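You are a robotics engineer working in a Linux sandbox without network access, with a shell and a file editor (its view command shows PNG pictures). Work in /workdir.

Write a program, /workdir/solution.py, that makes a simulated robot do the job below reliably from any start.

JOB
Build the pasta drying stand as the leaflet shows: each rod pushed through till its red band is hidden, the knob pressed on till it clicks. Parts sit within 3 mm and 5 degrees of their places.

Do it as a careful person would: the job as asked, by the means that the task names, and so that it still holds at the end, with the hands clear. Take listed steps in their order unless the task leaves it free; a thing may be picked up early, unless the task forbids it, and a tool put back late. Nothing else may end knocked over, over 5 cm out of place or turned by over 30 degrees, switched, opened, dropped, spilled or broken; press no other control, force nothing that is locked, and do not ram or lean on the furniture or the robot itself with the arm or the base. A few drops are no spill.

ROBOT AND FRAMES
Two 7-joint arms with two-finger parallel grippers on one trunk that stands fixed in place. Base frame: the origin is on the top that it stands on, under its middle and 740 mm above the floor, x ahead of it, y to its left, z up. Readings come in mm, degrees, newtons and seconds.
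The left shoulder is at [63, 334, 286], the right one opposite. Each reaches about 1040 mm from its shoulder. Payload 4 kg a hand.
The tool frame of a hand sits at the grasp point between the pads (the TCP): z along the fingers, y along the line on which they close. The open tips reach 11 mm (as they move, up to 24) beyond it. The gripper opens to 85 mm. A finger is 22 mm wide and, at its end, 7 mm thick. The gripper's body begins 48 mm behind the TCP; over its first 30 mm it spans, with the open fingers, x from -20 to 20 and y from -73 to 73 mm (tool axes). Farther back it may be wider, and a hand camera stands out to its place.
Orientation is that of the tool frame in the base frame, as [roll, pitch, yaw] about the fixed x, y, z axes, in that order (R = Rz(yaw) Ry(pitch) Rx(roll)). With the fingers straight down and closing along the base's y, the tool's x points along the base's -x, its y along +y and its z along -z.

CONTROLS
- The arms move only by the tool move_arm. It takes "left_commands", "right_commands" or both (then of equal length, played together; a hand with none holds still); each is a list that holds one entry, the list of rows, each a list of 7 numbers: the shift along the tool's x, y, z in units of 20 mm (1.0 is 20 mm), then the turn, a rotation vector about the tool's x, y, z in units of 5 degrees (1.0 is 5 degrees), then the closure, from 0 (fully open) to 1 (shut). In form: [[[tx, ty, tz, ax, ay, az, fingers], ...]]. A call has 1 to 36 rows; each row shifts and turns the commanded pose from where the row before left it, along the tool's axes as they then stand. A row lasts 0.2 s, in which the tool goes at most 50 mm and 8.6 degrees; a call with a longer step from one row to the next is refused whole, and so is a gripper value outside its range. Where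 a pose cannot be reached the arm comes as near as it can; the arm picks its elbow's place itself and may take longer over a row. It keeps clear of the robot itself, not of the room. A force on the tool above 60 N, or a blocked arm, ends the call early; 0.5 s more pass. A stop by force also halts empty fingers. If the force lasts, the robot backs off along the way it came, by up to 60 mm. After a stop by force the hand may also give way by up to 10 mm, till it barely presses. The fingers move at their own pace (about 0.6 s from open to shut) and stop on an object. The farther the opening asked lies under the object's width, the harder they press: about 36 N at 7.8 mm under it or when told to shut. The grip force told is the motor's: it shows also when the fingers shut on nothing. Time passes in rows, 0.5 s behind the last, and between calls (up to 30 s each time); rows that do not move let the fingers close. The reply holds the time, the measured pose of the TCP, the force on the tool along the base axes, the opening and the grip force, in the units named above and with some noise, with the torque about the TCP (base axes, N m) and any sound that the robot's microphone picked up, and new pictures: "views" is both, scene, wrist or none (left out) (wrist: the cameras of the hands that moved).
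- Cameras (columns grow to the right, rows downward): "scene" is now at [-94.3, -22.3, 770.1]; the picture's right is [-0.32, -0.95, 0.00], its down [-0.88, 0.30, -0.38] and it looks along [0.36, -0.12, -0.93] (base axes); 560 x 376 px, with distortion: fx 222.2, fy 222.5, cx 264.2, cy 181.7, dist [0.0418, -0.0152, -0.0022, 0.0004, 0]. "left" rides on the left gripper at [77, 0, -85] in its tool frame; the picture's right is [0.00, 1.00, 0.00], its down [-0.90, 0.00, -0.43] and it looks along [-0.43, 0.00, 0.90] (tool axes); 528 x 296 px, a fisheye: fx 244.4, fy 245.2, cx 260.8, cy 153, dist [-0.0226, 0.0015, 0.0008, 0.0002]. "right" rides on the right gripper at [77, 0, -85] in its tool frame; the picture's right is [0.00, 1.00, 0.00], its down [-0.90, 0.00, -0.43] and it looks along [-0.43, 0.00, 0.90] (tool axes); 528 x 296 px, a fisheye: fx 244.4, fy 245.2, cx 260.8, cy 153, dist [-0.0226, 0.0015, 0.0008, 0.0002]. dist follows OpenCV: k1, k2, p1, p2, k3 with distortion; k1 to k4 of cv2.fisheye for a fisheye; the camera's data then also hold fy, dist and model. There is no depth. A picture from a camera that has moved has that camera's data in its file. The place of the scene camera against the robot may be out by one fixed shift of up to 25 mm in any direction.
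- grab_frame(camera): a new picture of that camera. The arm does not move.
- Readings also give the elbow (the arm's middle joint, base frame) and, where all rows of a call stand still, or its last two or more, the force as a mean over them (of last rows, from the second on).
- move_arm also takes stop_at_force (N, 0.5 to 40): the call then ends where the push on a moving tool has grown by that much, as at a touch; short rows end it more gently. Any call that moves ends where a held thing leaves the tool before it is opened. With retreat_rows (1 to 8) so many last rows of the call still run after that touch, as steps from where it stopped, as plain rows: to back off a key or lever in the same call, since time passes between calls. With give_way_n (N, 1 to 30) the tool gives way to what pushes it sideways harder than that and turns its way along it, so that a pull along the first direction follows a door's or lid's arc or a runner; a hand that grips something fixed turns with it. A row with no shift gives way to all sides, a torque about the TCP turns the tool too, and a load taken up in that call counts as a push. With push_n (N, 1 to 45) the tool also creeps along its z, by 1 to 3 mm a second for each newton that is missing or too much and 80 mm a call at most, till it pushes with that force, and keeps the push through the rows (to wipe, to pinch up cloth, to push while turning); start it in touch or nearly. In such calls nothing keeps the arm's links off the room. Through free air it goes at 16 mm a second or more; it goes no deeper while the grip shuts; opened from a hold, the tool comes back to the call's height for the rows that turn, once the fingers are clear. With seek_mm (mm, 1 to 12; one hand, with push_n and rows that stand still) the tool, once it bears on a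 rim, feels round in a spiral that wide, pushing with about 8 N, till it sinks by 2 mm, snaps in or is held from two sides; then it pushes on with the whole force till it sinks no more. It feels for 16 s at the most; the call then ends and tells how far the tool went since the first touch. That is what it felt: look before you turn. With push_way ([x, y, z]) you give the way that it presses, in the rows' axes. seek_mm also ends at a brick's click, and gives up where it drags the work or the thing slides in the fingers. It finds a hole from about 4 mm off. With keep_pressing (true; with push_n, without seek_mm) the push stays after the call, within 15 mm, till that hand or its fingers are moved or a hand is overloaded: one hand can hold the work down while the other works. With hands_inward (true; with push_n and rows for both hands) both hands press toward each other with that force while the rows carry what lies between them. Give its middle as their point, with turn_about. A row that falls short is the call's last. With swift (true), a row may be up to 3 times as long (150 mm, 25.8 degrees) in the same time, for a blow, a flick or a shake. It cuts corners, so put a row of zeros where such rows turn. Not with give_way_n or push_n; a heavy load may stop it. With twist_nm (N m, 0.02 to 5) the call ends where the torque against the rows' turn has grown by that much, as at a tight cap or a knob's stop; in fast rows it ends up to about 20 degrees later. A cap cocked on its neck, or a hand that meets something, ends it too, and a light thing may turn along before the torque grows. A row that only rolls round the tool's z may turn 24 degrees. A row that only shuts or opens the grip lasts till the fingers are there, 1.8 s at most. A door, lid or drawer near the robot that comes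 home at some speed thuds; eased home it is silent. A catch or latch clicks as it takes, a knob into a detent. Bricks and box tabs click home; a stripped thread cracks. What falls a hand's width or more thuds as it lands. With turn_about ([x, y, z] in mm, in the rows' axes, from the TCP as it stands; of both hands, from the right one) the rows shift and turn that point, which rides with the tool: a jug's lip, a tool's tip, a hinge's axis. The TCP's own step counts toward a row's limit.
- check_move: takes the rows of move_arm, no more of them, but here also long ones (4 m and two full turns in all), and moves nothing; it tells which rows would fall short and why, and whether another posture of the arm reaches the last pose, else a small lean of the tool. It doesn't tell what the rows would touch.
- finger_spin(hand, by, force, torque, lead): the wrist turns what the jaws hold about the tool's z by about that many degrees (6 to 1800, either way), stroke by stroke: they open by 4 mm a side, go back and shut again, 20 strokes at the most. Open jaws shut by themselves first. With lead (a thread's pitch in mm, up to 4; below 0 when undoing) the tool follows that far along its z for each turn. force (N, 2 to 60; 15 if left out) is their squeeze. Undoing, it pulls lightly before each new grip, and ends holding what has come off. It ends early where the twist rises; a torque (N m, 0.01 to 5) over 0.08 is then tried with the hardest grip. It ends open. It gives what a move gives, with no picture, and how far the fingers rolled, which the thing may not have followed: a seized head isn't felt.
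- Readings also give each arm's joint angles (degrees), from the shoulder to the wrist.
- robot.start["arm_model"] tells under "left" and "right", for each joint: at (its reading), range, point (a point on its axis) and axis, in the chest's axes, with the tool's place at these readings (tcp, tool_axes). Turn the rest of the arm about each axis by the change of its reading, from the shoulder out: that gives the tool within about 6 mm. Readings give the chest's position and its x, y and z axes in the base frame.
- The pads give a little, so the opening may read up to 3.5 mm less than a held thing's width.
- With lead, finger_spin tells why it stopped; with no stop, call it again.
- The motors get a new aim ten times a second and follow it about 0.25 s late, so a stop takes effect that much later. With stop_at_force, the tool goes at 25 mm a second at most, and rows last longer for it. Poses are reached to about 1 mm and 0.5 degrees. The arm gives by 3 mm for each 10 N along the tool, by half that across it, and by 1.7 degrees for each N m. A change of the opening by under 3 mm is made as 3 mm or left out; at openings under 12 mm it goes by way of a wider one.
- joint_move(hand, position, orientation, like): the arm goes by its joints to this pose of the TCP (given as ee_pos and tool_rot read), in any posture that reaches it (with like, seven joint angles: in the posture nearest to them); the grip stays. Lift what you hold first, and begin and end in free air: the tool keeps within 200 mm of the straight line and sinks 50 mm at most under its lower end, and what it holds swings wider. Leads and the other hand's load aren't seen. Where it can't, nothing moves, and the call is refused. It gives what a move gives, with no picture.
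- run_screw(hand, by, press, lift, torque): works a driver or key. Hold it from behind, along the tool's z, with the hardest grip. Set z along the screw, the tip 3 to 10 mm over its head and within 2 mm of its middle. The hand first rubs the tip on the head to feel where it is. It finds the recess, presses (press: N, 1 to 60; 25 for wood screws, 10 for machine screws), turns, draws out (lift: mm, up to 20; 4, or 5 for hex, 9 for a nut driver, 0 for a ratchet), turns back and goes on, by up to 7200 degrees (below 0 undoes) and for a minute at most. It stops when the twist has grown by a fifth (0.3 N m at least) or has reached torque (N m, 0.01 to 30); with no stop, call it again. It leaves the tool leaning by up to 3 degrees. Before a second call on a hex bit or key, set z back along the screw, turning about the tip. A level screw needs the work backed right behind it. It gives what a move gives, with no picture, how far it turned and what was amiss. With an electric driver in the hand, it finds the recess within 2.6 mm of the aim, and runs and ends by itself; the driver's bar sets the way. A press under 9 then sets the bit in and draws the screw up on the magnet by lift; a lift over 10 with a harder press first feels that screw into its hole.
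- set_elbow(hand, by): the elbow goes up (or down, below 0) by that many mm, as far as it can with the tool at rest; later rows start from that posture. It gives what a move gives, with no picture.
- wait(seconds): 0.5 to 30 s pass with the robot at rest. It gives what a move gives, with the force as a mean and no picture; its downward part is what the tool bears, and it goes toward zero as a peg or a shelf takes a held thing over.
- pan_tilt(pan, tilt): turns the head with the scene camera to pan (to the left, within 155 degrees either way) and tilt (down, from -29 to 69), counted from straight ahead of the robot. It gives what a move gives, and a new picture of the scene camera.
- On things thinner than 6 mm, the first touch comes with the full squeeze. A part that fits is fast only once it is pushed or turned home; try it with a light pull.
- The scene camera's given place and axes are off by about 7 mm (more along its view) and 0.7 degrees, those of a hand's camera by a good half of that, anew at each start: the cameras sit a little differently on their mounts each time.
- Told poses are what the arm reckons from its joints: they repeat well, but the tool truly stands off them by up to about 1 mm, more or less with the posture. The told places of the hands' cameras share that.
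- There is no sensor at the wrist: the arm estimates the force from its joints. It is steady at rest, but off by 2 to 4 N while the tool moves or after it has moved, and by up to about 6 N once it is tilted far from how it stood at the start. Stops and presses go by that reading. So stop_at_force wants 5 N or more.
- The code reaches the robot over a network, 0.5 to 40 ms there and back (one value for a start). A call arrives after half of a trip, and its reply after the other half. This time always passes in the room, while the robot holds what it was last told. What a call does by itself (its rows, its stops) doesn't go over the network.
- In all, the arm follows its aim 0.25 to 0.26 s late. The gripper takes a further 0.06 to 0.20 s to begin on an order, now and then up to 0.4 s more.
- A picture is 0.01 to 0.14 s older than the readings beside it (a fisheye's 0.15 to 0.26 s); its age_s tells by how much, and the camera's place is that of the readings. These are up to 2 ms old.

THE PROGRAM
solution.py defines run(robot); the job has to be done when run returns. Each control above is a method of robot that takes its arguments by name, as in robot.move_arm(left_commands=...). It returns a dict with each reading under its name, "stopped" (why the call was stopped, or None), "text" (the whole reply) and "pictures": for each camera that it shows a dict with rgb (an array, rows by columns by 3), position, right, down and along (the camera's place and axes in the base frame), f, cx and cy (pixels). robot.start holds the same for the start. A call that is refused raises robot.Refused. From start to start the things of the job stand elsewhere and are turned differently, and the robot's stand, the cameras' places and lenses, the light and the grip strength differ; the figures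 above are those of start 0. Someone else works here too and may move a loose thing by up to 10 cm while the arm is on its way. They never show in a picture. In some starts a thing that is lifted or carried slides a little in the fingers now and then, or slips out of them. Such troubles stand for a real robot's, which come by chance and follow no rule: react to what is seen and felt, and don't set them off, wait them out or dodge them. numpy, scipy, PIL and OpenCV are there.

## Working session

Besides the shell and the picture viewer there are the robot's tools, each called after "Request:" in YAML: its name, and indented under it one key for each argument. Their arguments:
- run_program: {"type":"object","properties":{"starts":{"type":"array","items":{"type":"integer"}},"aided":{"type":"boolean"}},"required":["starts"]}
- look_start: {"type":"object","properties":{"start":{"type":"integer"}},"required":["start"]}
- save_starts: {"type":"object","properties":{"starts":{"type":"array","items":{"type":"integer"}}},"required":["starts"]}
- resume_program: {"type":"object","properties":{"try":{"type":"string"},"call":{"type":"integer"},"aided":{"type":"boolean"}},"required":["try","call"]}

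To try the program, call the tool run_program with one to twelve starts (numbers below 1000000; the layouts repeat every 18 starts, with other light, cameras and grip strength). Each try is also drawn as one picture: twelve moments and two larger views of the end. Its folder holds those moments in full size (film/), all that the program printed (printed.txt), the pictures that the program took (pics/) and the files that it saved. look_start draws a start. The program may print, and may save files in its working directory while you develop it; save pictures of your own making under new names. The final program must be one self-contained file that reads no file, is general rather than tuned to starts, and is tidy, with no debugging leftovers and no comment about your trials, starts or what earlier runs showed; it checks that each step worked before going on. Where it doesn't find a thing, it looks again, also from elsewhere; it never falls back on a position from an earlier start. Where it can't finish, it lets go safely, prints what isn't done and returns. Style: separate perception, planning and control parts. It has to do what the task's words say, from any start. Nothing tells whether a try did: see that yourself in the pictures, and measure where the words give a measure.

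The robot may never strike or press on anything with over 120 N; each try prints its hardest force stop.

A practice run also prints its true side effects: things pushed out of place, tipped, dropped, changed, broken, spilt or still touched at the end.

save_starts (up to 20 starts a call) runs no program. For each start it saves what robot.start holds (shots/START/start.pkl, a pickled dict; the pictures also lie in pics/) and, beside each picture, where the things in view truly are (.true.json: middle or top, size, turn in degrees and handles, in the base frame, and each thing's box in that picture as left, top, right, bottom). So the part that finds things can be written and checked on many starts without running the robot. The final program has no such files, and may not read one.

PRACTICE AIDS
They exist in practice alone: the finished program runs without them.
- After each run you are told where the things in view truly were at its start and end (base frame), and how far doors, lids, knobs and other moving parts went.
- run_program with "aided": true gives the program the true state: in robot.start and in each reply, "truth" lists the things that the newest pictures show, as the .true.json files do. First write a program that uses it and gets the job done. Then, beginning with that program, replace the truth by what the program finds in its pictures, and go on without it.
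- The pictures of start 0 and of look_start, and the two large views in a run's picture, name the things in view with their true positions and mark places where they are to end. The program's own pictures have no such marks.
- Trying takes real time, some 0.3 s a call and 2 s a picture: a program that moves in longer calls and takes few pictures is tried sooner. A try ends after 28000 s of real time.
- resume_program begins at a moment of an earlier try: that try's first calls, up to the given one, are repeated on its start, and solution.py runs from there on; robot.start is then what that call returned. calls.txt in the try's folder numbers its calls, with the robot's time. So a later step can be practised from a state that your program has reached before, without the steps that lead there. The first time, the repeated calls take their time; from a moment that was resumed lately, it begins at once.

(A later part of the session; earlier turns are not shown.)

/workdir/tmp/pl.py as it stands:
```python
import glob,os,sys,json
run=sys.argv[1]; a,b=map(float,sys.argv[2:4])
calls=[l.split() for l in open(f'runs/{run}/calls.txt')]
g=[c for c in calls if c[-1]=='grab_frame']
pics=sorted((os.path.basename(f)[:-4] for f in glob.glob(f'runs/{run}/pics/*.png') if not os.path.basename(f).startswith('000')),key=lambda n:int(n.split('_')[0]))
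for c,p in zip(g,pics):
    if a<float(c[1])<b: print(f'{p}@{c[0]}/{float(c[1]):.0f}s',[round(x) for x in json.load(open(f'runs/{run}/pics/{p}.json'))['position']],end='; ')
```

Request:
run_program:
  starts: [229,230,231,232,233,235,236,237,238,239,243,244]

```text
start 229: the program ran to its end; ended at 816 s after 497 calls; force stops 0; side effects: none; picture: runs/056_start229/film.png
truly, at the start (base frame, mm): lower foot bar middle [178.0, 75.0, 15.0], turned -73.0 degrees; upper foot bar middle [408.0, 107.0, 15.0], turned -75.0 degrees; drilled post middle [269.0, 412.0, 27.0], turned 90.0 degrees; drying rod middle [275.0, -407.0, 18.0], turned 180.0 degrees; drying rod middle [275.0, -377.0, 18.0], turned 180.0 degrees; drying rod middle [275.0, -348.0, 18.0], turned 180.0 degrees; drying rod middle [225.0, -510.0, 6.0], turned -160.0 degrees; drying rod middle [275.0, -291.0, 18.0], turned 180.0 degrees; drying rod middle [275.0, -262.0, 18.0], turned 180.0 degrees; drying rod middle [275.0, -233.0, 18.0], turned 180.0 degrees; drying rod middle [275.0, -204.0, 18.0], turned 180.0 degrees; drying rod middle [275.0, -138.0, 6.0], turned 4.0 degrees; acorn knob middle [351.0, 479.0, 17.0], turned -51.0 degrees
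truly, at the end (base frame, mm): lower foot bar middle [294.0, 19.0, 15.0], turned -25.0 degrees; upper foot bar middle [294.0, 19.0, 15.0], turned 65.0 degrees; drilled post middle [294.0, 19.0, 174.0], turned -27.0 degrees; drying rod middle [293.0, 18.0, 291.0], turned 113.0 degrees; drying rod middle [294.0, 19.0, 271.0], turned 93.0 degrees; drying rod middle [294.0, 18.0, 251.0], turned 73.0 degrees; drying rod middle [293.0, 18.0, 311.0], turned 133.0 degrees; drying rod middle [293.0, 19.0, 231.0], turned 53.0 degrees; drying rod middle [294.0, 19.0, 211.0], turned 34.0 degrees; drying rod middle [293.0, 19.0, 191.0], turned 13.0 degrees; drying rod middle [294.0, 19.0, 171.0], turned -7.0 degrees; drying rod middle [294.0, 19.0, 151.0], turned 153.0 degrees; acorn knob middle [294.0, 19.0, 353.0], turned 45.0 degrees
The stand is built.

start 230: the program ran to its end; ended at 1020 s after 612 calls; force stops 0; side effects: none; picture: runs/056_start230/film.png
truly, at the start (base frame, mm): lower foot bar middle [182.0, -241.0, 15.0], turned 107.0 degrees; upper foot bar middle [273.0, 92.0, 15.0], turned 4.0 degrees; drilled post middle [219.0, 162.0, 27.0], turned 90.0 degrees; drying rod middle [108.0, -761.0, 6.0], turned -177.0 degrees; drying rod middle [225.0, -627.0, 18.0], turned 180.0 degrees; drying rod middle [225.0, -598.0, 18.0], turned 180.0 degrees; drying rod middle [225.0, -569.0, 18.0], turned 180.0 degrees; drying rod middle [225.0, -541.0, 18.0], turned 180.0 degrees; drying rod middle [225.0, -512.0, 18.0], turned 180.0 degrees; drying rod middle [338.0, -193.0, 6.0], turned 106.0 degrees; drying rod middle [225.0, -454.0, 18.0], turned 180.0 degrees; drying rod middle [225.0, -425.0, 18.0], turned 180.0 degrees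; acorn knob middle [94.0, -44.0, 17.0], turned -131.0 degrees
truly, at the end (base frame, mm): lower foot bar middle [281.0, -188.0, 15.0], turned 131.0 degrees; upper foot bar middle [281.0, -188.0, 15.0], turned 41.0 degrees; drilled post middle [281.0, -188.0, 174.0], turned -51.0 degrees; drying rod middle [282.0, -187.0, 311.0], turned 109.0 degrees; drying rod middle [282.0, -189.0, 291.0], turned 89.0 degrees; drying rod middle [282.0, -188.0, 271.0], turned 70.0 degrees; drying rod middle [282.0, -189.0, 251.0], turned 49.0 degrees; drying rod middle [281.0, -188.0, 231.0], turned 30.0 degrees; drying rod middle [281.0, -188.0, 211.0], turned 10.0 degrees; drying rod middle [281.0, -188.0, 151.0], turned 129.0 degrees; drying rod middle [281.0, -189.0, 191.0], turned -11.0 degrees; drying rod middle [281.0, -189.0, 171.0], turned -31.0 degrees; acorn knob middle [281.0, -188.0, 353.0], turned 106.0 degrees; brood frame middle [135.0, 711.0, 65.0], turned 90.0 degrees
At step 1: the rod is not where it was.
At step 13: the left arm was stopped on its way (stopped in row 5 (left hand): the held thing left the tool; the commanded pose is now the measured one).
At step 13: the left arm was stopped on its way (stopped in row 13 (left hand): the held thing left the tool; the commanded pose is now the measured one).
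The stand is built.

start 231: the program ran to its end; ended at 861 s after 514 calls; force stops 0; side effects: none; picture: runs/056_start231/film.png
truly, at the start (base frame, mm): lower foot bar middle [308.0, -295.0, 15.0], turned -4.0 degrees; upper foot bar middle [256.0, 36.0, 15.0], turned 142.0 degrees; drilled post middle [269.0, 212.0, 27.0], turned 90.0 degrees; drying rod middle [275.0, -607.0, 18.0], turned 180.0 degrees; drying rod middle [275.0, -576.0, 18.0], turned -180.0 degrees; drying rod middle [275.0, -547.0, 18.0], turned -180.0 degrees; drying rod middle [209.0, -699.0, 6.0], turned -5.0 degrees; drying rod middle [275.0, -491.0, 18.0], turned 180.0 degrees; drying rod middle [275.0, -462.0, 18.0], turned 180.0 degrees; drying rod middle [275.0, -433.0, 18.0], turned 180.0 degrees; drying rod middle [275.0, -404.0, 18.0], turned 180.0 degrees; drying rod middle [275.0, -375.0, 18.0], turned 180.0 degrees; acorn knob middle [328.0, -134.0, 17.0], turned 28.0 degrees
truly, at the end (base frame, mm): lower foot bar middle [314.0, -159.0, 15.0], turned -47.0 degrees; upper foot bar middle [314.0, -159.0, 15.0], turned -137.0 degrees; drilled post middle [314.0, -159.0, 174.0], turned -49.0 degrees; drying rod middle [314.0, -159.0, 291.0], turned 92.0 degrees; drying rod middle [315.0, -159.0, 271.0], turned 71.0 degrees; drying rod middle [314.0, -159.0, 251.0], turned 51.0 degrees; drying rod middle [315.0, -159.0, 311.0], turned -69.0 degrees; drying rod middle [314.0, -158.0, 231.0], turned 31.0 degrees; drying rod middle [314.0, -159.0, 211.0], turned 11.0 degrees; drying rod middle [315.0, -158.0, 191.0], turned -9.0 degrees; drying rod middle [314.0, -159.0, 171.0], turned -28.0 degrees; drying rod middle [314.0, -159.0, 151.0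], turned -49.0 degrees; acorn knob middle [314.0, -159.0, 353.0], turned 15.0 degrees
The stand is built.

start 232: the program ran to its end; ended at 951 s after 549 calls; force stops 0; side effects: none; picture: runs/056_start232/film.png
truly, at the start (base frame, mm): lower foot bar middle [156.0, -182.0, 15.0], turned -92.0 degrees; upper foot bar middle [236.0, 31.0, 15.0], turned 176.0 degrees; drilled post middle [219.0, 162.0, 27.0], turned 90.0 degrees; drying rod middle [225.0, -657.0, 18.0], turned 180.0 degrees; drying rod middle [225.0, -627.0, 18.0], turned 180.0 degrees; drying rod middle [225.0, -598.0, 18.0], turned 180.0 degrees; drying rod middle [225.0, -569.0, 18.0], turned 180.0 degrees; drying rod middle [244.0, -765.0, 6.0], turned -160.0 degrees; drying rod middle [225.0, -512.0, 18.0], turned 180.0 degrees; drying rod middle [225.0, -483.0, 18.0], turned 180.0 degrees; drying rod middle [225.0, -454.0, 18.0], turned 180.0 degrees; drying rod middle [244.0, -250.0, 6.0], turned 80.0 degrees; acorn knob middle [314.0, -101.0, 17.0], turned -71.0 degrees
truly, at the end (base frame, mm): lower foot bar middle [279.0, -102.0, 15.0], turned -36.0 degrees; upper foot bar middle [279.0, -102.0, 15.0], turned -126.0 degrees; drilled post middle [279.0, -102.0, 174.0], turned -38.0 degrees; drying rod middle [278.0, -102.0, 291.0], turned 103.0 degrees; drying rod middle [279.0, -102.0, 271.0], turned 82.0 degrees; drying rod middle [279.0, -102.0, 251.0], turned 62.0 degrees; drying rod middle [279.0, -102.0, 231.0], turned 42.0 degrees; drying rod middle [279.0, -102.0, 311.0], turned 122.0 degrees; drying rod middle [279.0, -101.0, 211.0], turned 22.0 degrees; drying rod middle [280.0, -102.0, 191.0], turned 3.0 degrees; drying rod middle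 [280.0, -102.0, 171.0], turned -18.0 degrees; drying rod middle [280.0, -102.0, 151.0], turned 143.0 degrees; acorn knob middle [279.0, -102.0, 353.0], turned -57.0 degrees; brood frame middle [135.0, 711.0, 65.0], turned 90.0 degrees
At step 1: the fingers met something at the rod.
The stand is built.

start 233: the program ran to its end; ended at 1081 s after 633 calls; force stops 0; side effects: none; picture: runs/056_start233/film.png
truly, at the start (base frame, mm): lower foot bar middle [187.0, -203.0, 15.0], turned 92.0 degrees; upper foot bar middle [348.0, -45.0, 15.0], turned 80.0 degrees; drilled post middle [219.0, 162.0, 27.0], turned 90.0 degrees; drying rod middle [173.0, -769.0, 6.0], turned 175.0 degrees; drying rod middle [225.0, -627.0, 18.0], turned 180.0 degrees; drying rod middle [225.0, -598.0, 18.0], turned 180.0 degrees; drying rod middle [225.0, -569.0, 18.0], turned 180.0 degrees; drying rod middle [261.0, -220.0, 6.0], turned -90.0 degrees; drying rod middle [225.0, -512.0, 18.0], turned 180.0 degrees; drying rod middle [225.0, -483.0, 18.0], turned 180.0 degrees; drying rod middle [225.0, -454.0, 18.0], turned 180.0 degrees; drying rod middle [225.0, -425.0, 18.0], turned 180.0 degrees; acorn knob middle [100.0, -220.0, 17.0], turned -52.0 degrees
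truly, at the end (base frame, mm): lower foot bar middle [237.0, -20.0, 15.0], turned 157.0 degrees; upper foot bar middle [237.0, -20.0, 15.0], turned -113.0 degrees; drilled post middle [237.0, -20.0, 174.0], turned -24.0 degrees; drying rod middle [236.0, -20.0, 311.0], turned 136.0 degrees; drying rod middle [237.0, -21.0, 291.0], turned 116.0 degrees; drying rod middle [237.0, -21.0, 251.0], turned 76.0 degrees; drying rod middle [237.0, -21.0, 271.0], turned 95.0 degrees; drying rod middle [236.0, -20.0, 151.0], turned -25.0 degrees; drying rod middle [236.0, -20.0, 231.0], turned 56.0 degrees; drying rod middle [237.0, -20.0, 211.0], turned 36.0 degrees; drying rod middle [236.0, -20.0, 191.0], turned 16.0 degrees; drying rod middle [236.0, -20.0, 171.0], turned -4.0 degrees; acorn knob middle [237.0, -20.0, 353.0], turned 12.0 degrees; brood frame middle [135.0, 711.0, 65.0], turned 90.0 degrees
At step 1: the rod does not lie in the fingers as it should.
At step 9: the right arm was stopped on its way (stopped in row 4 (right hand): the held thing left the tool; the commanded pose is now the measured one).
The stand is built.

start 235: the program ran to its end; ended at 923 s after 536 calls; force stops 0; side effects: none; picture: runs/056_start235/film.png
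truly, at the start (base frame, mm): lower foot bar middle [312.0, 63.0, 15.0], turned -90.0 degrees; upper foot bar middle [142.0, 489.0, 15.0], turned 4.0 degrees; drilled post middle [269.0, 412.0, 27.0], turned 90.0 degrees; drying rod middle [275.0, -407.0, 18.0], turned 180.0 degrees; drying rod middle [275.0, -377.0, 18.0], turned 180.0 degrees; drying rod middle [275.0, -348.0, 18.0], turned 180.0 degrees; drying rod middle [315.0, -486.0, 6.0], turned 169.0 degrees; drying rod middle [275.0, -291.0, 18.0], turned 180.0 degrees; drying rod middle [275.0, -262.0, 18.0], turned 180.0 degrees; drying rod middle [275.0, -233.0, 18.0], turned 180.0 degrees; drying rod middle [152.0, -97.0, 6.0], turned -180.0 degrees; drying rod middle [403.0, 17.0, 6.0], turned -105.0 degrees; acorn knob middle [228.0, 153.0, 17.0], turned 142.0 degrees
truly, at the end (base frame, mm): lower foot bar middle [236.0, -9.0, 15.0], turned -18.0 degrees; upper foot bar middle [236.0, -9.0, 15.0], turned 72.0 degrees; drilled post middle [236.0, -9.0, 174.0], turned -20.0 degrees; drying rod middle [236.0, -9.0, 271.0], turned 100.0 degrees; drying rod middle [236.0, -8.0, 251.0], turned 80.0 degrees; drying rod middle [236.0, -9.0, 231.0], turned 60.0 degrees; drying rod middle [237.0, -8.0, 291.0], turned 120.0 degrees; drying rod middle [236.0, -8.0, 211.0], turned 40.0 degrees; drying rod middle [236.0, -8.0, 191.0], turned 20.0 degrees; drying rod middle [236.0, -8.0, 171.0], turned 0.0 degrees; drying rod middle [237.0, -8.0, 311.0], turned 140.0 degrees; drying rod middle [236.0, -9.0, 151.0], turned -20.0 degrees; acorn knob middle [236.0, -9.0, 353.0], turned -2.0 degrees
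The stand is built.

start 236: the program ran to its end; ended at 893 s after 533 calls; force stops 0; side effects: none; picture: runs/056_start236/film.png
truly, at the start (base frame, mm): lower foot bar middle [248.0, -190.0, 15.0], turned 75.0 degrees; upper foot bar middle [216.0, 62.0, 15.0], turned 170.0 degrees; drilled post middle [319.0, 162.0, 27.0], turned 90.0 degrees; drying rod middle [325.0, -657.0, 18.0], turned 180.0 degrees; drying rod middle [325.0, -626.0, 18.0], turned -180.0 degrees; drying rod middle [325.0, -597.0, 18.0], turned -180.0 degrees; drying rod middle [325.0, -568.0, 18.0], turned -180.0 degrees; drying rod middle [325.0, -541.0, 18.0], turned 180.0 degrees; drying rod middle [325.0, -512.0, 18.0], turned 180.0 degrees; drying rod middle [325.0, -483.0, 18.0], turned 180.0 degrees; drying rod middle [326.0, -734.0, 6.0], turned -6.0 degrees; drying rod middle [440.0, -312.0, 6.0], turned 67.0 degrees; acorn knob middle [455.0, -64.0, 17.0], turned 45.0 degrees
truly, at the end (base frame, mm): lower foot bar middle [308.0, -97.0, 15.0], turned 142.0 degrees; upper foot bar middle [308.0, -97.0, 15.0], turned -128.0 degrees; drilled post middle [308.0, -97.0, 174.0], turned -39.0 degrees; drying rod middle [308.0, -97.0, 291.0], turned 101.0 degrees; drying rod middle [309.0, -97.0, 271.0], turned 81.0 degrees; drying rod middle [309.0, -97.0, 251.0], turned 61.0 degrees; drying rod middle [309.0, -98.0, 231.0], turned 41.0 degrees; drying rod middle [308.0, -96.0, 211.0], turned 21.0 degrees; drying rod middle [308.0, -96.0, 191.0], turned 1.0 degrees; drying rod middle [308.0, -97.0, 171.0], turned -19.0 degrees; drying rod middle [308.0, -98.0, 311.0], turned -59.0 degrees; drying rod middle [307.0, -97.0, 151.0], turned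 141.0 degrees; acorn knob middle [308.0, -97.0, 353.0], turned 26.0 degrees; brood frame middle [235.0, 711.0, 65.0], turned 90.0 degrees
At step 1: the fingers missed the knob.
The stand is built.

start 237: the program ran to its end; ended at 896 s after 570 calls; force stops 0; side effects: none; picture: runs/056_start237/film.png
truly, at the start (base frame, mm): lower foot bar middle [222.0, -181.0, 15.0], turned -70.0 degrees; upper foot bar middle [270.0, 72.0, 15.0], turned -7.0 degrees; drilled post middle [319.0, 162.0, 27.0], turned 90.0 degrees; drying rod middle [325.0, -657.0, 18.0], turned 180.0 degrees; drying rod middle [325.0, -627.0, 18.0], turned 180.0 degrees; drying rod middle [325.0, -598.0, 18.0], turned 180.0 degrees; drying rod middle [325.0, -569.0, 18.0], turned 180.0 degrees; drying rod middle [325.0, -541.0, 18.0], turned 180.0 degrees; drying rod middle [325.0, -512.0, 18.0], turned 180.0 degrees; drying rod middle [325.0, -483.0, 18.0], turned 180.0 degrees; drying rod middle [325.0, -454.0, 18.0], turned 180.0 degrees; drying rod middle [325.0, -425.0, 18.0], turned 180.0 degrees; acorn knob middle [367.0, -294.0, 17.0], turned -21.0 degrees
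truly, at the end (base frame, mm): lower foot bar middle [241.0, -81.0, 15.0], turned -27.0 degrees; upper foot bar middle [242.0, -81.0, 15.0], turned 63.0 degrees; drilled post middle [241.0, -81.0, 174.0], turned -29.0 degrees; drying rod middle [241.0, -81.0, 311.0], turned 131.0 degrees; drying rod middle [242.0, -81.0, 291.0], turned 111.0 degrees; drying rod middle [242.0, -81.0, 271.0], turned 91.0 degrees; drying rod middle [242.0, -81.0, 251.0], turned 71.0 degrees; drying rod middle [242.0, -81.0, 231.0], turned 51.0 degrees; drying rod middle [242.0, -80.0, 211.0], turned 31.0 degrees; drying rod middle [241.0, -81.0, 191.0], turned 11.0 degrees; drying rod middle [243.0, -81.0, 171.0], turned -9.0 degrees; drying rod middle [242.0, -81.0, 151.0], turned -29.0 degrees; acorn knob middle [241.0, -81.0, 353.0], turned -80.0 degrees; brood frame middle [235.0, 711.0, 65.0], turned 90.0 degrees
At step 1: the fingers met something at the lower foot bar.
The stand is built.

start 238: the program ran to its end; ended at 889 s after 526 calls; force stops 0; side effects: none; picture: runs/056_start238/film.png
truly, at the start (base frame, mm): lower foot bar middle [180.0, -237.0, 15.0], turned 88.0 degrees; upper foot bar middle [194.0, 30.0, 15.0], turned 16.0 degrees; drilled post middle [219.0, 162.0, 27.0], turned 90.0 degrees; drying rod middle [225.0, -657.0, 18.0], turned 180.0 degrees; drying rod middle [222.0, -761.0, 6.0], turned 167.0 degrees; drying rod middle [225.0, -597.0, 18.0], turned -180.0 degrees; drying rod middle [225.0, -568.0, 18.0], turned -180.0 degrees; drying rod middle [225.0, -541.0, 18.0], turned 180.0 degrees; drying rod middle [225.0, -512.0, 18.0], turned 180.0 degrees; drying rod middle [225.0, -483.0, 18.0], turned 180.0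 degrees; drying rod middle [324.0, -206.0, 6.0], turned 116.0 degrees; drying rod middle [225.0, -425.0, 18.0], turned 180.0 degrees; acorn knob middle [10.0, -168.0, 17.0], turned 30.0 degrees; leaflet middle [-164.0, -585.0, 133.0], turned 96.0 degrees
truly, at the end (base frame, mm): lower foot bar middle [281.0, -88.0, 15.0], turned 145.0 degrees; upper foot bar middle [281.0, -88.0, 15.0], turned 55.0 degrees; drilled post middle [281.0, -88.0, 174.0], turned -36.0 degrees; drying rod middle [281.0, -88.0, 271.0], turned 84.0 degrees; drying rod middle [282.0, -88.0, 291.0], turned 104.0 degrees; drying rod middle [281.0, -88.0, 251.0], turned 64.0 degrees; drying rod middle [283.0, -88.0, 231.0], turned 44.0 degrees; drying rod middle [281.0, -89.0, 211.0], turned 24.0 degrees; drying rod middle [282.0, -89.0, 191.0], turned 4.0 degrees; drying rod middle [281.0, -89.0, 171.0], turned -16.0 degrees; drying rod middle [281.0, -89.0, 311.0], turned 124.0 degrees; drying rod middle [281.0, -88.0, 151.0], turned -36.0 degrees; acorn knob middle [281.0, -88.0, 353.0], turned 29.0 degrees; brood frame middle [135.0, 711.0, 65.0], turned 90.0 degrees
At step 2: the fingers met something at the upper foot bar.
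The stand is built.

start 239: the program ran to its end; ended at 837 s after 494 calls; force stops 0; side effects: none; picture: runs/056_start239/film.png
truly, at the start (base frame, mm): lower foot bar middle [243.0, -50.0, 15.0], turned -112.0 degrees; upper foot bar middle [275.0, 164.0, 15.0], turned 4.0 degrees; drilled post middle [269.0, 262.0, 27.0], turned 90.0 degrees; drying rod middle [162.0, -658.0, 6.0], turned 22.0 degrees; drying rod middle [275.0, -527.0, 18.0], turned 180.0 degrees; drying rod middle [275.0, -498.0, 18.0], turned 180.0 degrees; drying rod middle [211.0, -468.0, 16.0], turned 0.0 degrees; drying rod middle [275.0, -441.0, 18.0], turned 180.0 degrees; drying rod middle [275.0, -412.0, 18.0], turned 180.0 degrees; drying rod middle [275.0, -383.0, 18.0], turned 180.0 degrees; drying rod middle [275.0, -354.0, 18.0], turned 180.0 degrees; drying rod middle [275.0, -325.0, 18.0], turned 180.0 degrees; acorn knob middle [335.0, -257.0, 17.0], turned -67.0 degrees
truly, at the end (base frame, mm): lower foot bar middle [300.0, -12.0, 15.0], turned -30.0 degrees; upper foot bar middle [300.0, -12.0, 15.0], turned -120.0 degrees; drilled post middle [300.0, -12.0, 174.0], turned -32.0 degrees; drying rod middle [301.0, -12.0, 311.0], turned -52.0 degrees; drying rod middle [301.0, -12.0, 291.0], turned 108.0 degrees; drying rod middle [301.0, -12.0, 251.0], turned 68.0 degrees; drying rod middle [301.0, -12.0, 271.0], turned -92.0 degrees; drying rod middle [300.0, -11.0, 231.0], turned 48.0 degrees; drying rod middle [300.0, -12.0, 211.0], turned 28.0 degrees; drying rod middle [300.0, -12.0, 191.0], turned 8.0 degrees; drying rod middle [301.0, -11.0, 171.0], turned -12.0 degrees; drying rod middle [300.0, -11.0, 151.0], turned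 -32.0 degrees; acorn knob middle [300.0, -12.0, 353.0], turned -26.0 degrees
The stand is built.

start 243: the program ran to its end; ended at 968 s after 558 calls; force stops 0; side effects: none; picture: runs/056_start243/film.png
truly, at the start (base frame, mm): lower foot bar middle [232.0, 39.0, 15.0], turned -23.0 degrees; upper foot bar middle [314.0, 290.0, 15.0], turned -178.0 degrees; drilled post middle [269.0, 412.0, 27.0], turned 90.0 degrees; drying rod middle [252.0, -533.0, 6.0], turned -159.0 degrees; drying rod middle [184.0, -91.0, 6.0], turned -168.0 degrees; drying rod middle [275.0, -348.0, 18.0], turned 180.0 degrees; drying rod middle [275.0, -319.0, 18.0], turned 180.0 degrees; drying rod middle [275.0, -291.0, 18.0], turned 180.0 degrees; drying rod middle [275.0, -262.0, 18.0], turned 180.0 degrees; drying rod middle [275.0, -233.0, 18.0], turned 180.0 degrees; drying rod middle [275.0, -204.0, 18.0], turned 180.0 degrees; drying rod middle [275.0, -175.0, 18.0], turned 180.0 degrees; acorn knob middle [278.0, 203.0, 17.0], turned 99.0 degrees
truly, at the end (base frame, mm): lower foot bar middle [286.0, -21.0, 15.0], turned -28.0 degrees; upper foot bar middle [286.0, -21.0, 15.0], turned 62.0 degrees; drilled post middle [286.0, -21.0, 174.0], turned -29.0 degrees; drying rod middle [286.0, -22.0, 311.0], turned 131.0 degrees; drying rod middle [286.0, -21.0, 211.0], turned 31.0 degrees; drying rod middle [286.0, -21.0, 291.0], turned 111.0 degrees; drying rod middle [286.0, -20.0, 271.0], turned 91.0 degrees; drying rod middle [285.0, -20.0, 251.0], turned 71.0 degrees; drying rod middle [285.0, -20.0, 231.0], turned 51.0 degrees; drying rod middle [287.0, -20.0, 191.0], turned 11.0 degrees; drying rod middle [286.0, -20.0,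 171.0], turned -10.0 degrees; drying rod middle [286.0, -21.0, 151.0], turned -29.0 degrees; acorn knob middle [286.0, -21.0, 353.0], turned -38.0 degrees
At step 1: the fingers missed the knob.
The stand is built.

start 244: the program ran to its end; ended at 1090 s after 643 calls; force stops 0; side effects: none; picture: runs/056_start244/film.png
truly, at the start (base frame, mm): lower foot bar middle [359.0, -249.0, 15.0], turned 102.0 degrees; upper foot bar middle [181.0, 78.0, 15.0], turned 180.0 degrees; drilled post middle [219.0, 162.0, 27.0], turned 90.0 degrees; drying rod middle [225.0, -657.0, 18.0], turned 180.0 degrees; drying rod middle [126.0, -745.0, 6.0], turned -19.0 degrees; drying rod middle [225.0, -597.0, 18.0], turned -180.0 degrees; drying rod middle [225.0, -568.0, 18.0], turned -180.0 degrees; drying rod middle [225.0, -541.0, 18.0], turned 180.0 degrees; drying rod middle [225.0, -512.0, 18.0], turned 180.0 degrees; drying rod middle [64.0, -168.0, 6.0], turned -34.0 degrees; drying rod middle [247.0, -239.0, 6.0], turned -88.0 degrees; drying rod middle [225.0, -425.0, 18.0], turned 180.0 degrees; acorn knob middle [317.0, -68.0, 17.0], turned -120.0 degrees
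truly, at the end (base frame, mm): lower foot bar middle [280.0, -92.0, 15.0], turned 146.0 degrees; upper foot bar middle [280.0, -92.0, 15.0], turned 56.0 degrees; drilled post middle [280.0, -92.0, 174.0], turned -35.0 degrees; drying rod middle [280.0, -92.0, 291.0], turned 105.0 degrees; drying rod middle [279.0, -93.0, 311.0], turned -56.0 degrees; drying rod middle [280.0, -92.0, 271.0], turned 85.0 degrees; drying rod middle [280.0, -93.0, 251.0], turned 64.0 degrees; drying rod middle [280.0, -92.0, 211.0], turned 25.0 degrees; drying rod middle [280.0, -92.0, 191.0], turned 5.0 degrees; drying rod middle [280.0, -92.0, 151.0], turned 146.0 degrees; drying rod middle [280.0, -92.0, 231.0], turned 45.0 degrees; drying rod middle [279.0, -92.0, 171.0], turned -15.0 degrees; acorn knob middle [280.0, -92.0, 353.0], turned -24.0 degrees; brood frame middle [135.0, 711.0, 65.0], turned 90.0 degrees
At step 1: the rod is not where it was.
At step 7: the rod did not come along.
The stand is built.
```

View /workdir/runs/056_start230/film.png

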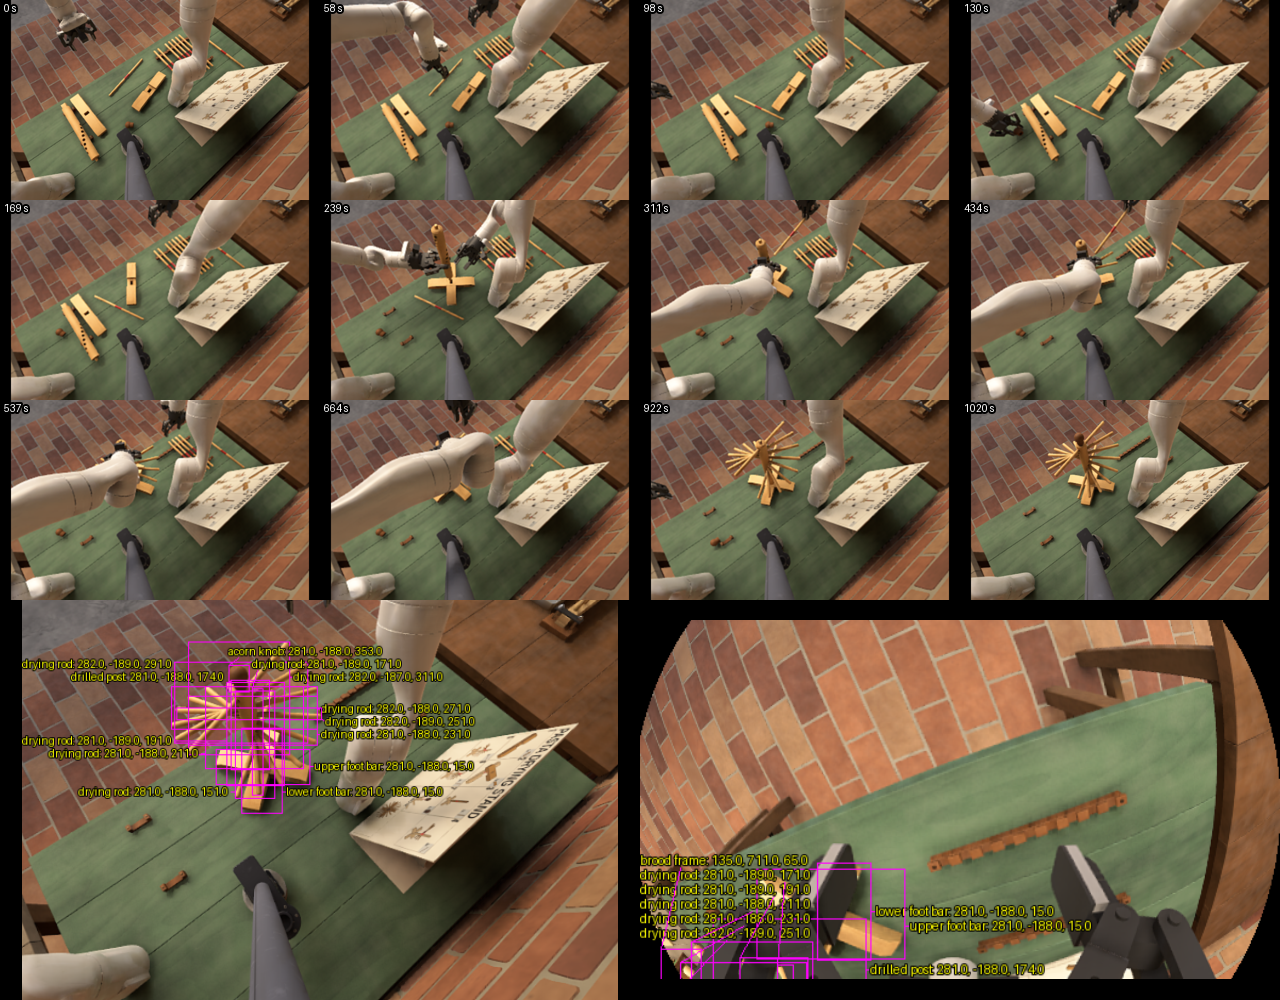

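```bash
cd /workdir; for s in 237 236 243 238 232; do echo; echo "== $s"; python3 tmp/pl.py 056_start$s 0 170; done; cat mont.py
```

```text
== 237
002_left@2/3s [268, 131, 450]; 005_left@4/7s [298, 290, 380]; 008_left@6/12s [398, 230, 361]; 010_right@8/15s [271, -569, 449]; 013_right@10/20s [330, -279, 379]; 016_right@12/26s [399, -429, 359]; 019_left@14/59s [231, -211, 200]; 027_left@20/69s [267, 128, 451]; 029_left@22/73s [298, 289, 381]; 032_left@24/76s [398, 229, 361]; 035_right@26/83s [269, -568, 448]; 037_right@28/86s [330, -278, 379]; 040_right@30/90s [399, -429, 359]; 045_left@34/104s [159, -151, 200]; 052_left@40/112s [158, -150, 175]; 059_left@45/125s [214, -62, 176]; 065_left@50/133s [216, -64, 201]; 071_right@54/146s [302, 68, 199]; 078_right@60/155s [304, 69, 174]; 080_right@62/160s [223, -107, 175]; 082_right@64/162s [225, -107, 134]; 086_right@67/167s [224, -106, 110]; 
== 236
002_left@2/3s [269, 131, 450]; 005_left@4/7s [300, 292, 380]; 007_left@6/12s [400, 231, 360]; 010_right@8/16s [271, -570, 449]; 012_right@10/20s [331, -280, 379]; 015_right@12/26s [401, -429, 359]; 018_left@14/60s [380, -141, 185]; 027_left@21/72s [269, 130, 451]; 029_left@23/76s [299, 291, 381]; 032_left@25/80s [400, 231, 360]; 035_right@27/86s [271, -570, 448]; 037_right@29/90s [331, -281, 380]; 040_right@31/93s [401, -431, 359]; 043_left@33/104s [456, -89, 201]; 050_left@39/112s [455, -88, 177]; 053_left@41/118s [440, 149, 152]; 059_left@46/125s [435, 124, 172]; 061_left@48/129s [240, -220, 201]; 068_left@54/137s [239, -219, 176]; 071_left@56/142s [280, -79, 176]; 077_left@61/150s [281, -83, 200]; 081_right@64/166s [250, 58, 198]; 
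== 243
002_left@2/3s [269, 129, 450]; 005_left@4/7s [299, 289, 380]; 007_left@6/12s [399, 229, 361]; 010_right@8/14s [269, -570, 449]; 012_right@10/19s [330, -280, 379]; 015_right@12/24s [399, -429, 359]; 018_left@14/57s [212, -87, 200]; 025_left@20/65s [213, -88, 175]; 028_left@22/68s [319, 150, 176]; 034_left@27/76s [320, 151, 200]; 037_left@29/80s [298, 63, 164]; 049_left@38/99s [269, 129, 450]; 051_left@40/102s [299, 289, 381]; 054_left@42/106s [399, 228, 360]; 057_right@44/112s [270, -569, 449]; 059_right@46/116s [329, -278, 379]; 062_right@48/120s [398, -429, 359]; 065_left@50/135s [342, -9, 200]; 072_left@56/144s [340, -10, 176]; 074_left@58/150s [180, 28, 175]; 080_left@63/158s [178, 28, 202]; 
== 238
002_left@2/4s [270, 129, 451]; 005_left@4/8s [301, 289, 380]; 007_left@6/12s [401, 229, 360]; 010_right@8/16s [269, -571, 449]; 012_right@10/20s [329, -281, 379]; 015_right@12/26s [399, -431, 359]; 018_right@14/59s [337, -237, 200]; 025_right@20/67s [336, -238, 175]; 028_right@22/72s [223, -807, 173]; 034_right@27/80s [223, -806, 197]; 037_left@29/85s [180, -270, 200]; 044_left@35/93s [181, -270, 176]; 047_left@37/99s [253, -80, 175]; 053_left@42/107s [264, -86, 207]; 058_right@45/126s [228, 37, 200]; 065_left@51/139s [271, 129, 449]; 067_left@53/142s [302, 290, 380]; 070_left@55/146s [402, 229, 360]; 072_right@57/153s [269, -570, 450]; 075_right@59/156s [329, -281, 380]; 077_right@61/160s [400, -430, 359]; 080_right@63/170s [285, 69, 198]; 
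== 232
002_left@2/4s [271, 129, 450]; 005_left@4/8s [300, 290, 380]; 007_left@6/13s [400, 230, 360]; 010_right@8/16s [269, -570, 447]; 012_right@10/20s [328, -279, 377]; 015_right@12/26s [398, -430, 357]; 018_left@14/60s [240, -283, 200]; 025_left@20/69s [271, 128, 450]; 028_left@22/73s [301, 289, 381]; 030_left@24/76s [401, 229, 360]; 033_right@26/83s [268, -569, 447]; 035_right@28/86s [328, -280, 377]; 038_right@30/90s [398, -430, 357]; 041_right@32/103s [198, -91, 327]; 044_right@34/110s [459, -210, 327]; 048_left@37/124s [233, -206, 200]; 055_left@43/132s [232, -205, 175]; 058_left@45/136s [221, 100, 176]; 064_left@50/143s [220, 100, 200]; 068_right@53/155s [267, 27, 160]; 074_right@59/163s [274, 10, 140]; import sys,cv2,numpy as np
out,cols,scale=sys.argv[1],int(sys.argv[2]),float(sys.argv[3])
ims=[]
for f in sys.argv[4:]:
    im=cv2.imread(f); im=cv2.resize(im,None,fx=scale,fy=scale,interpolation=cv2.INTER_CUBIC)
    cv2.putText(im,f.split('/')[-1][:-4],(3,14),0,0.5,(0,255,255),1); ims.append(im)
h=max(i.shape[0] for i in ims); w=max(i.shape[1] for i in ims)
ims=[np.pad(i,((0,h-i.shape[0]),(0,w-i.shape[1]),(0,0))) for i in ims]
while len(ims)%cols: ims.append(np.zeros_like(ims[0]))
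cv2.imwrite(out,np.vstack([np.hstack(ims[i:i+cols]) for i in range(0,len(ims),cols)]))
```

```bash
cd /workdir; R=runs/056_start; python3 mont.py tmp/m.png 3 0.8 ${R}237/pics/{002_left,019_left,027_left}.png ${R}236/pics/{007_left,018_left,032_left}.png ${R}243/pics/{007_left,037_left,054_left}.png ${R}238/pics/{002_left,058_right,065_left}.png ${R}232/pics/{012_right,018_left,035_right}.png
```

```text
(no output)
```

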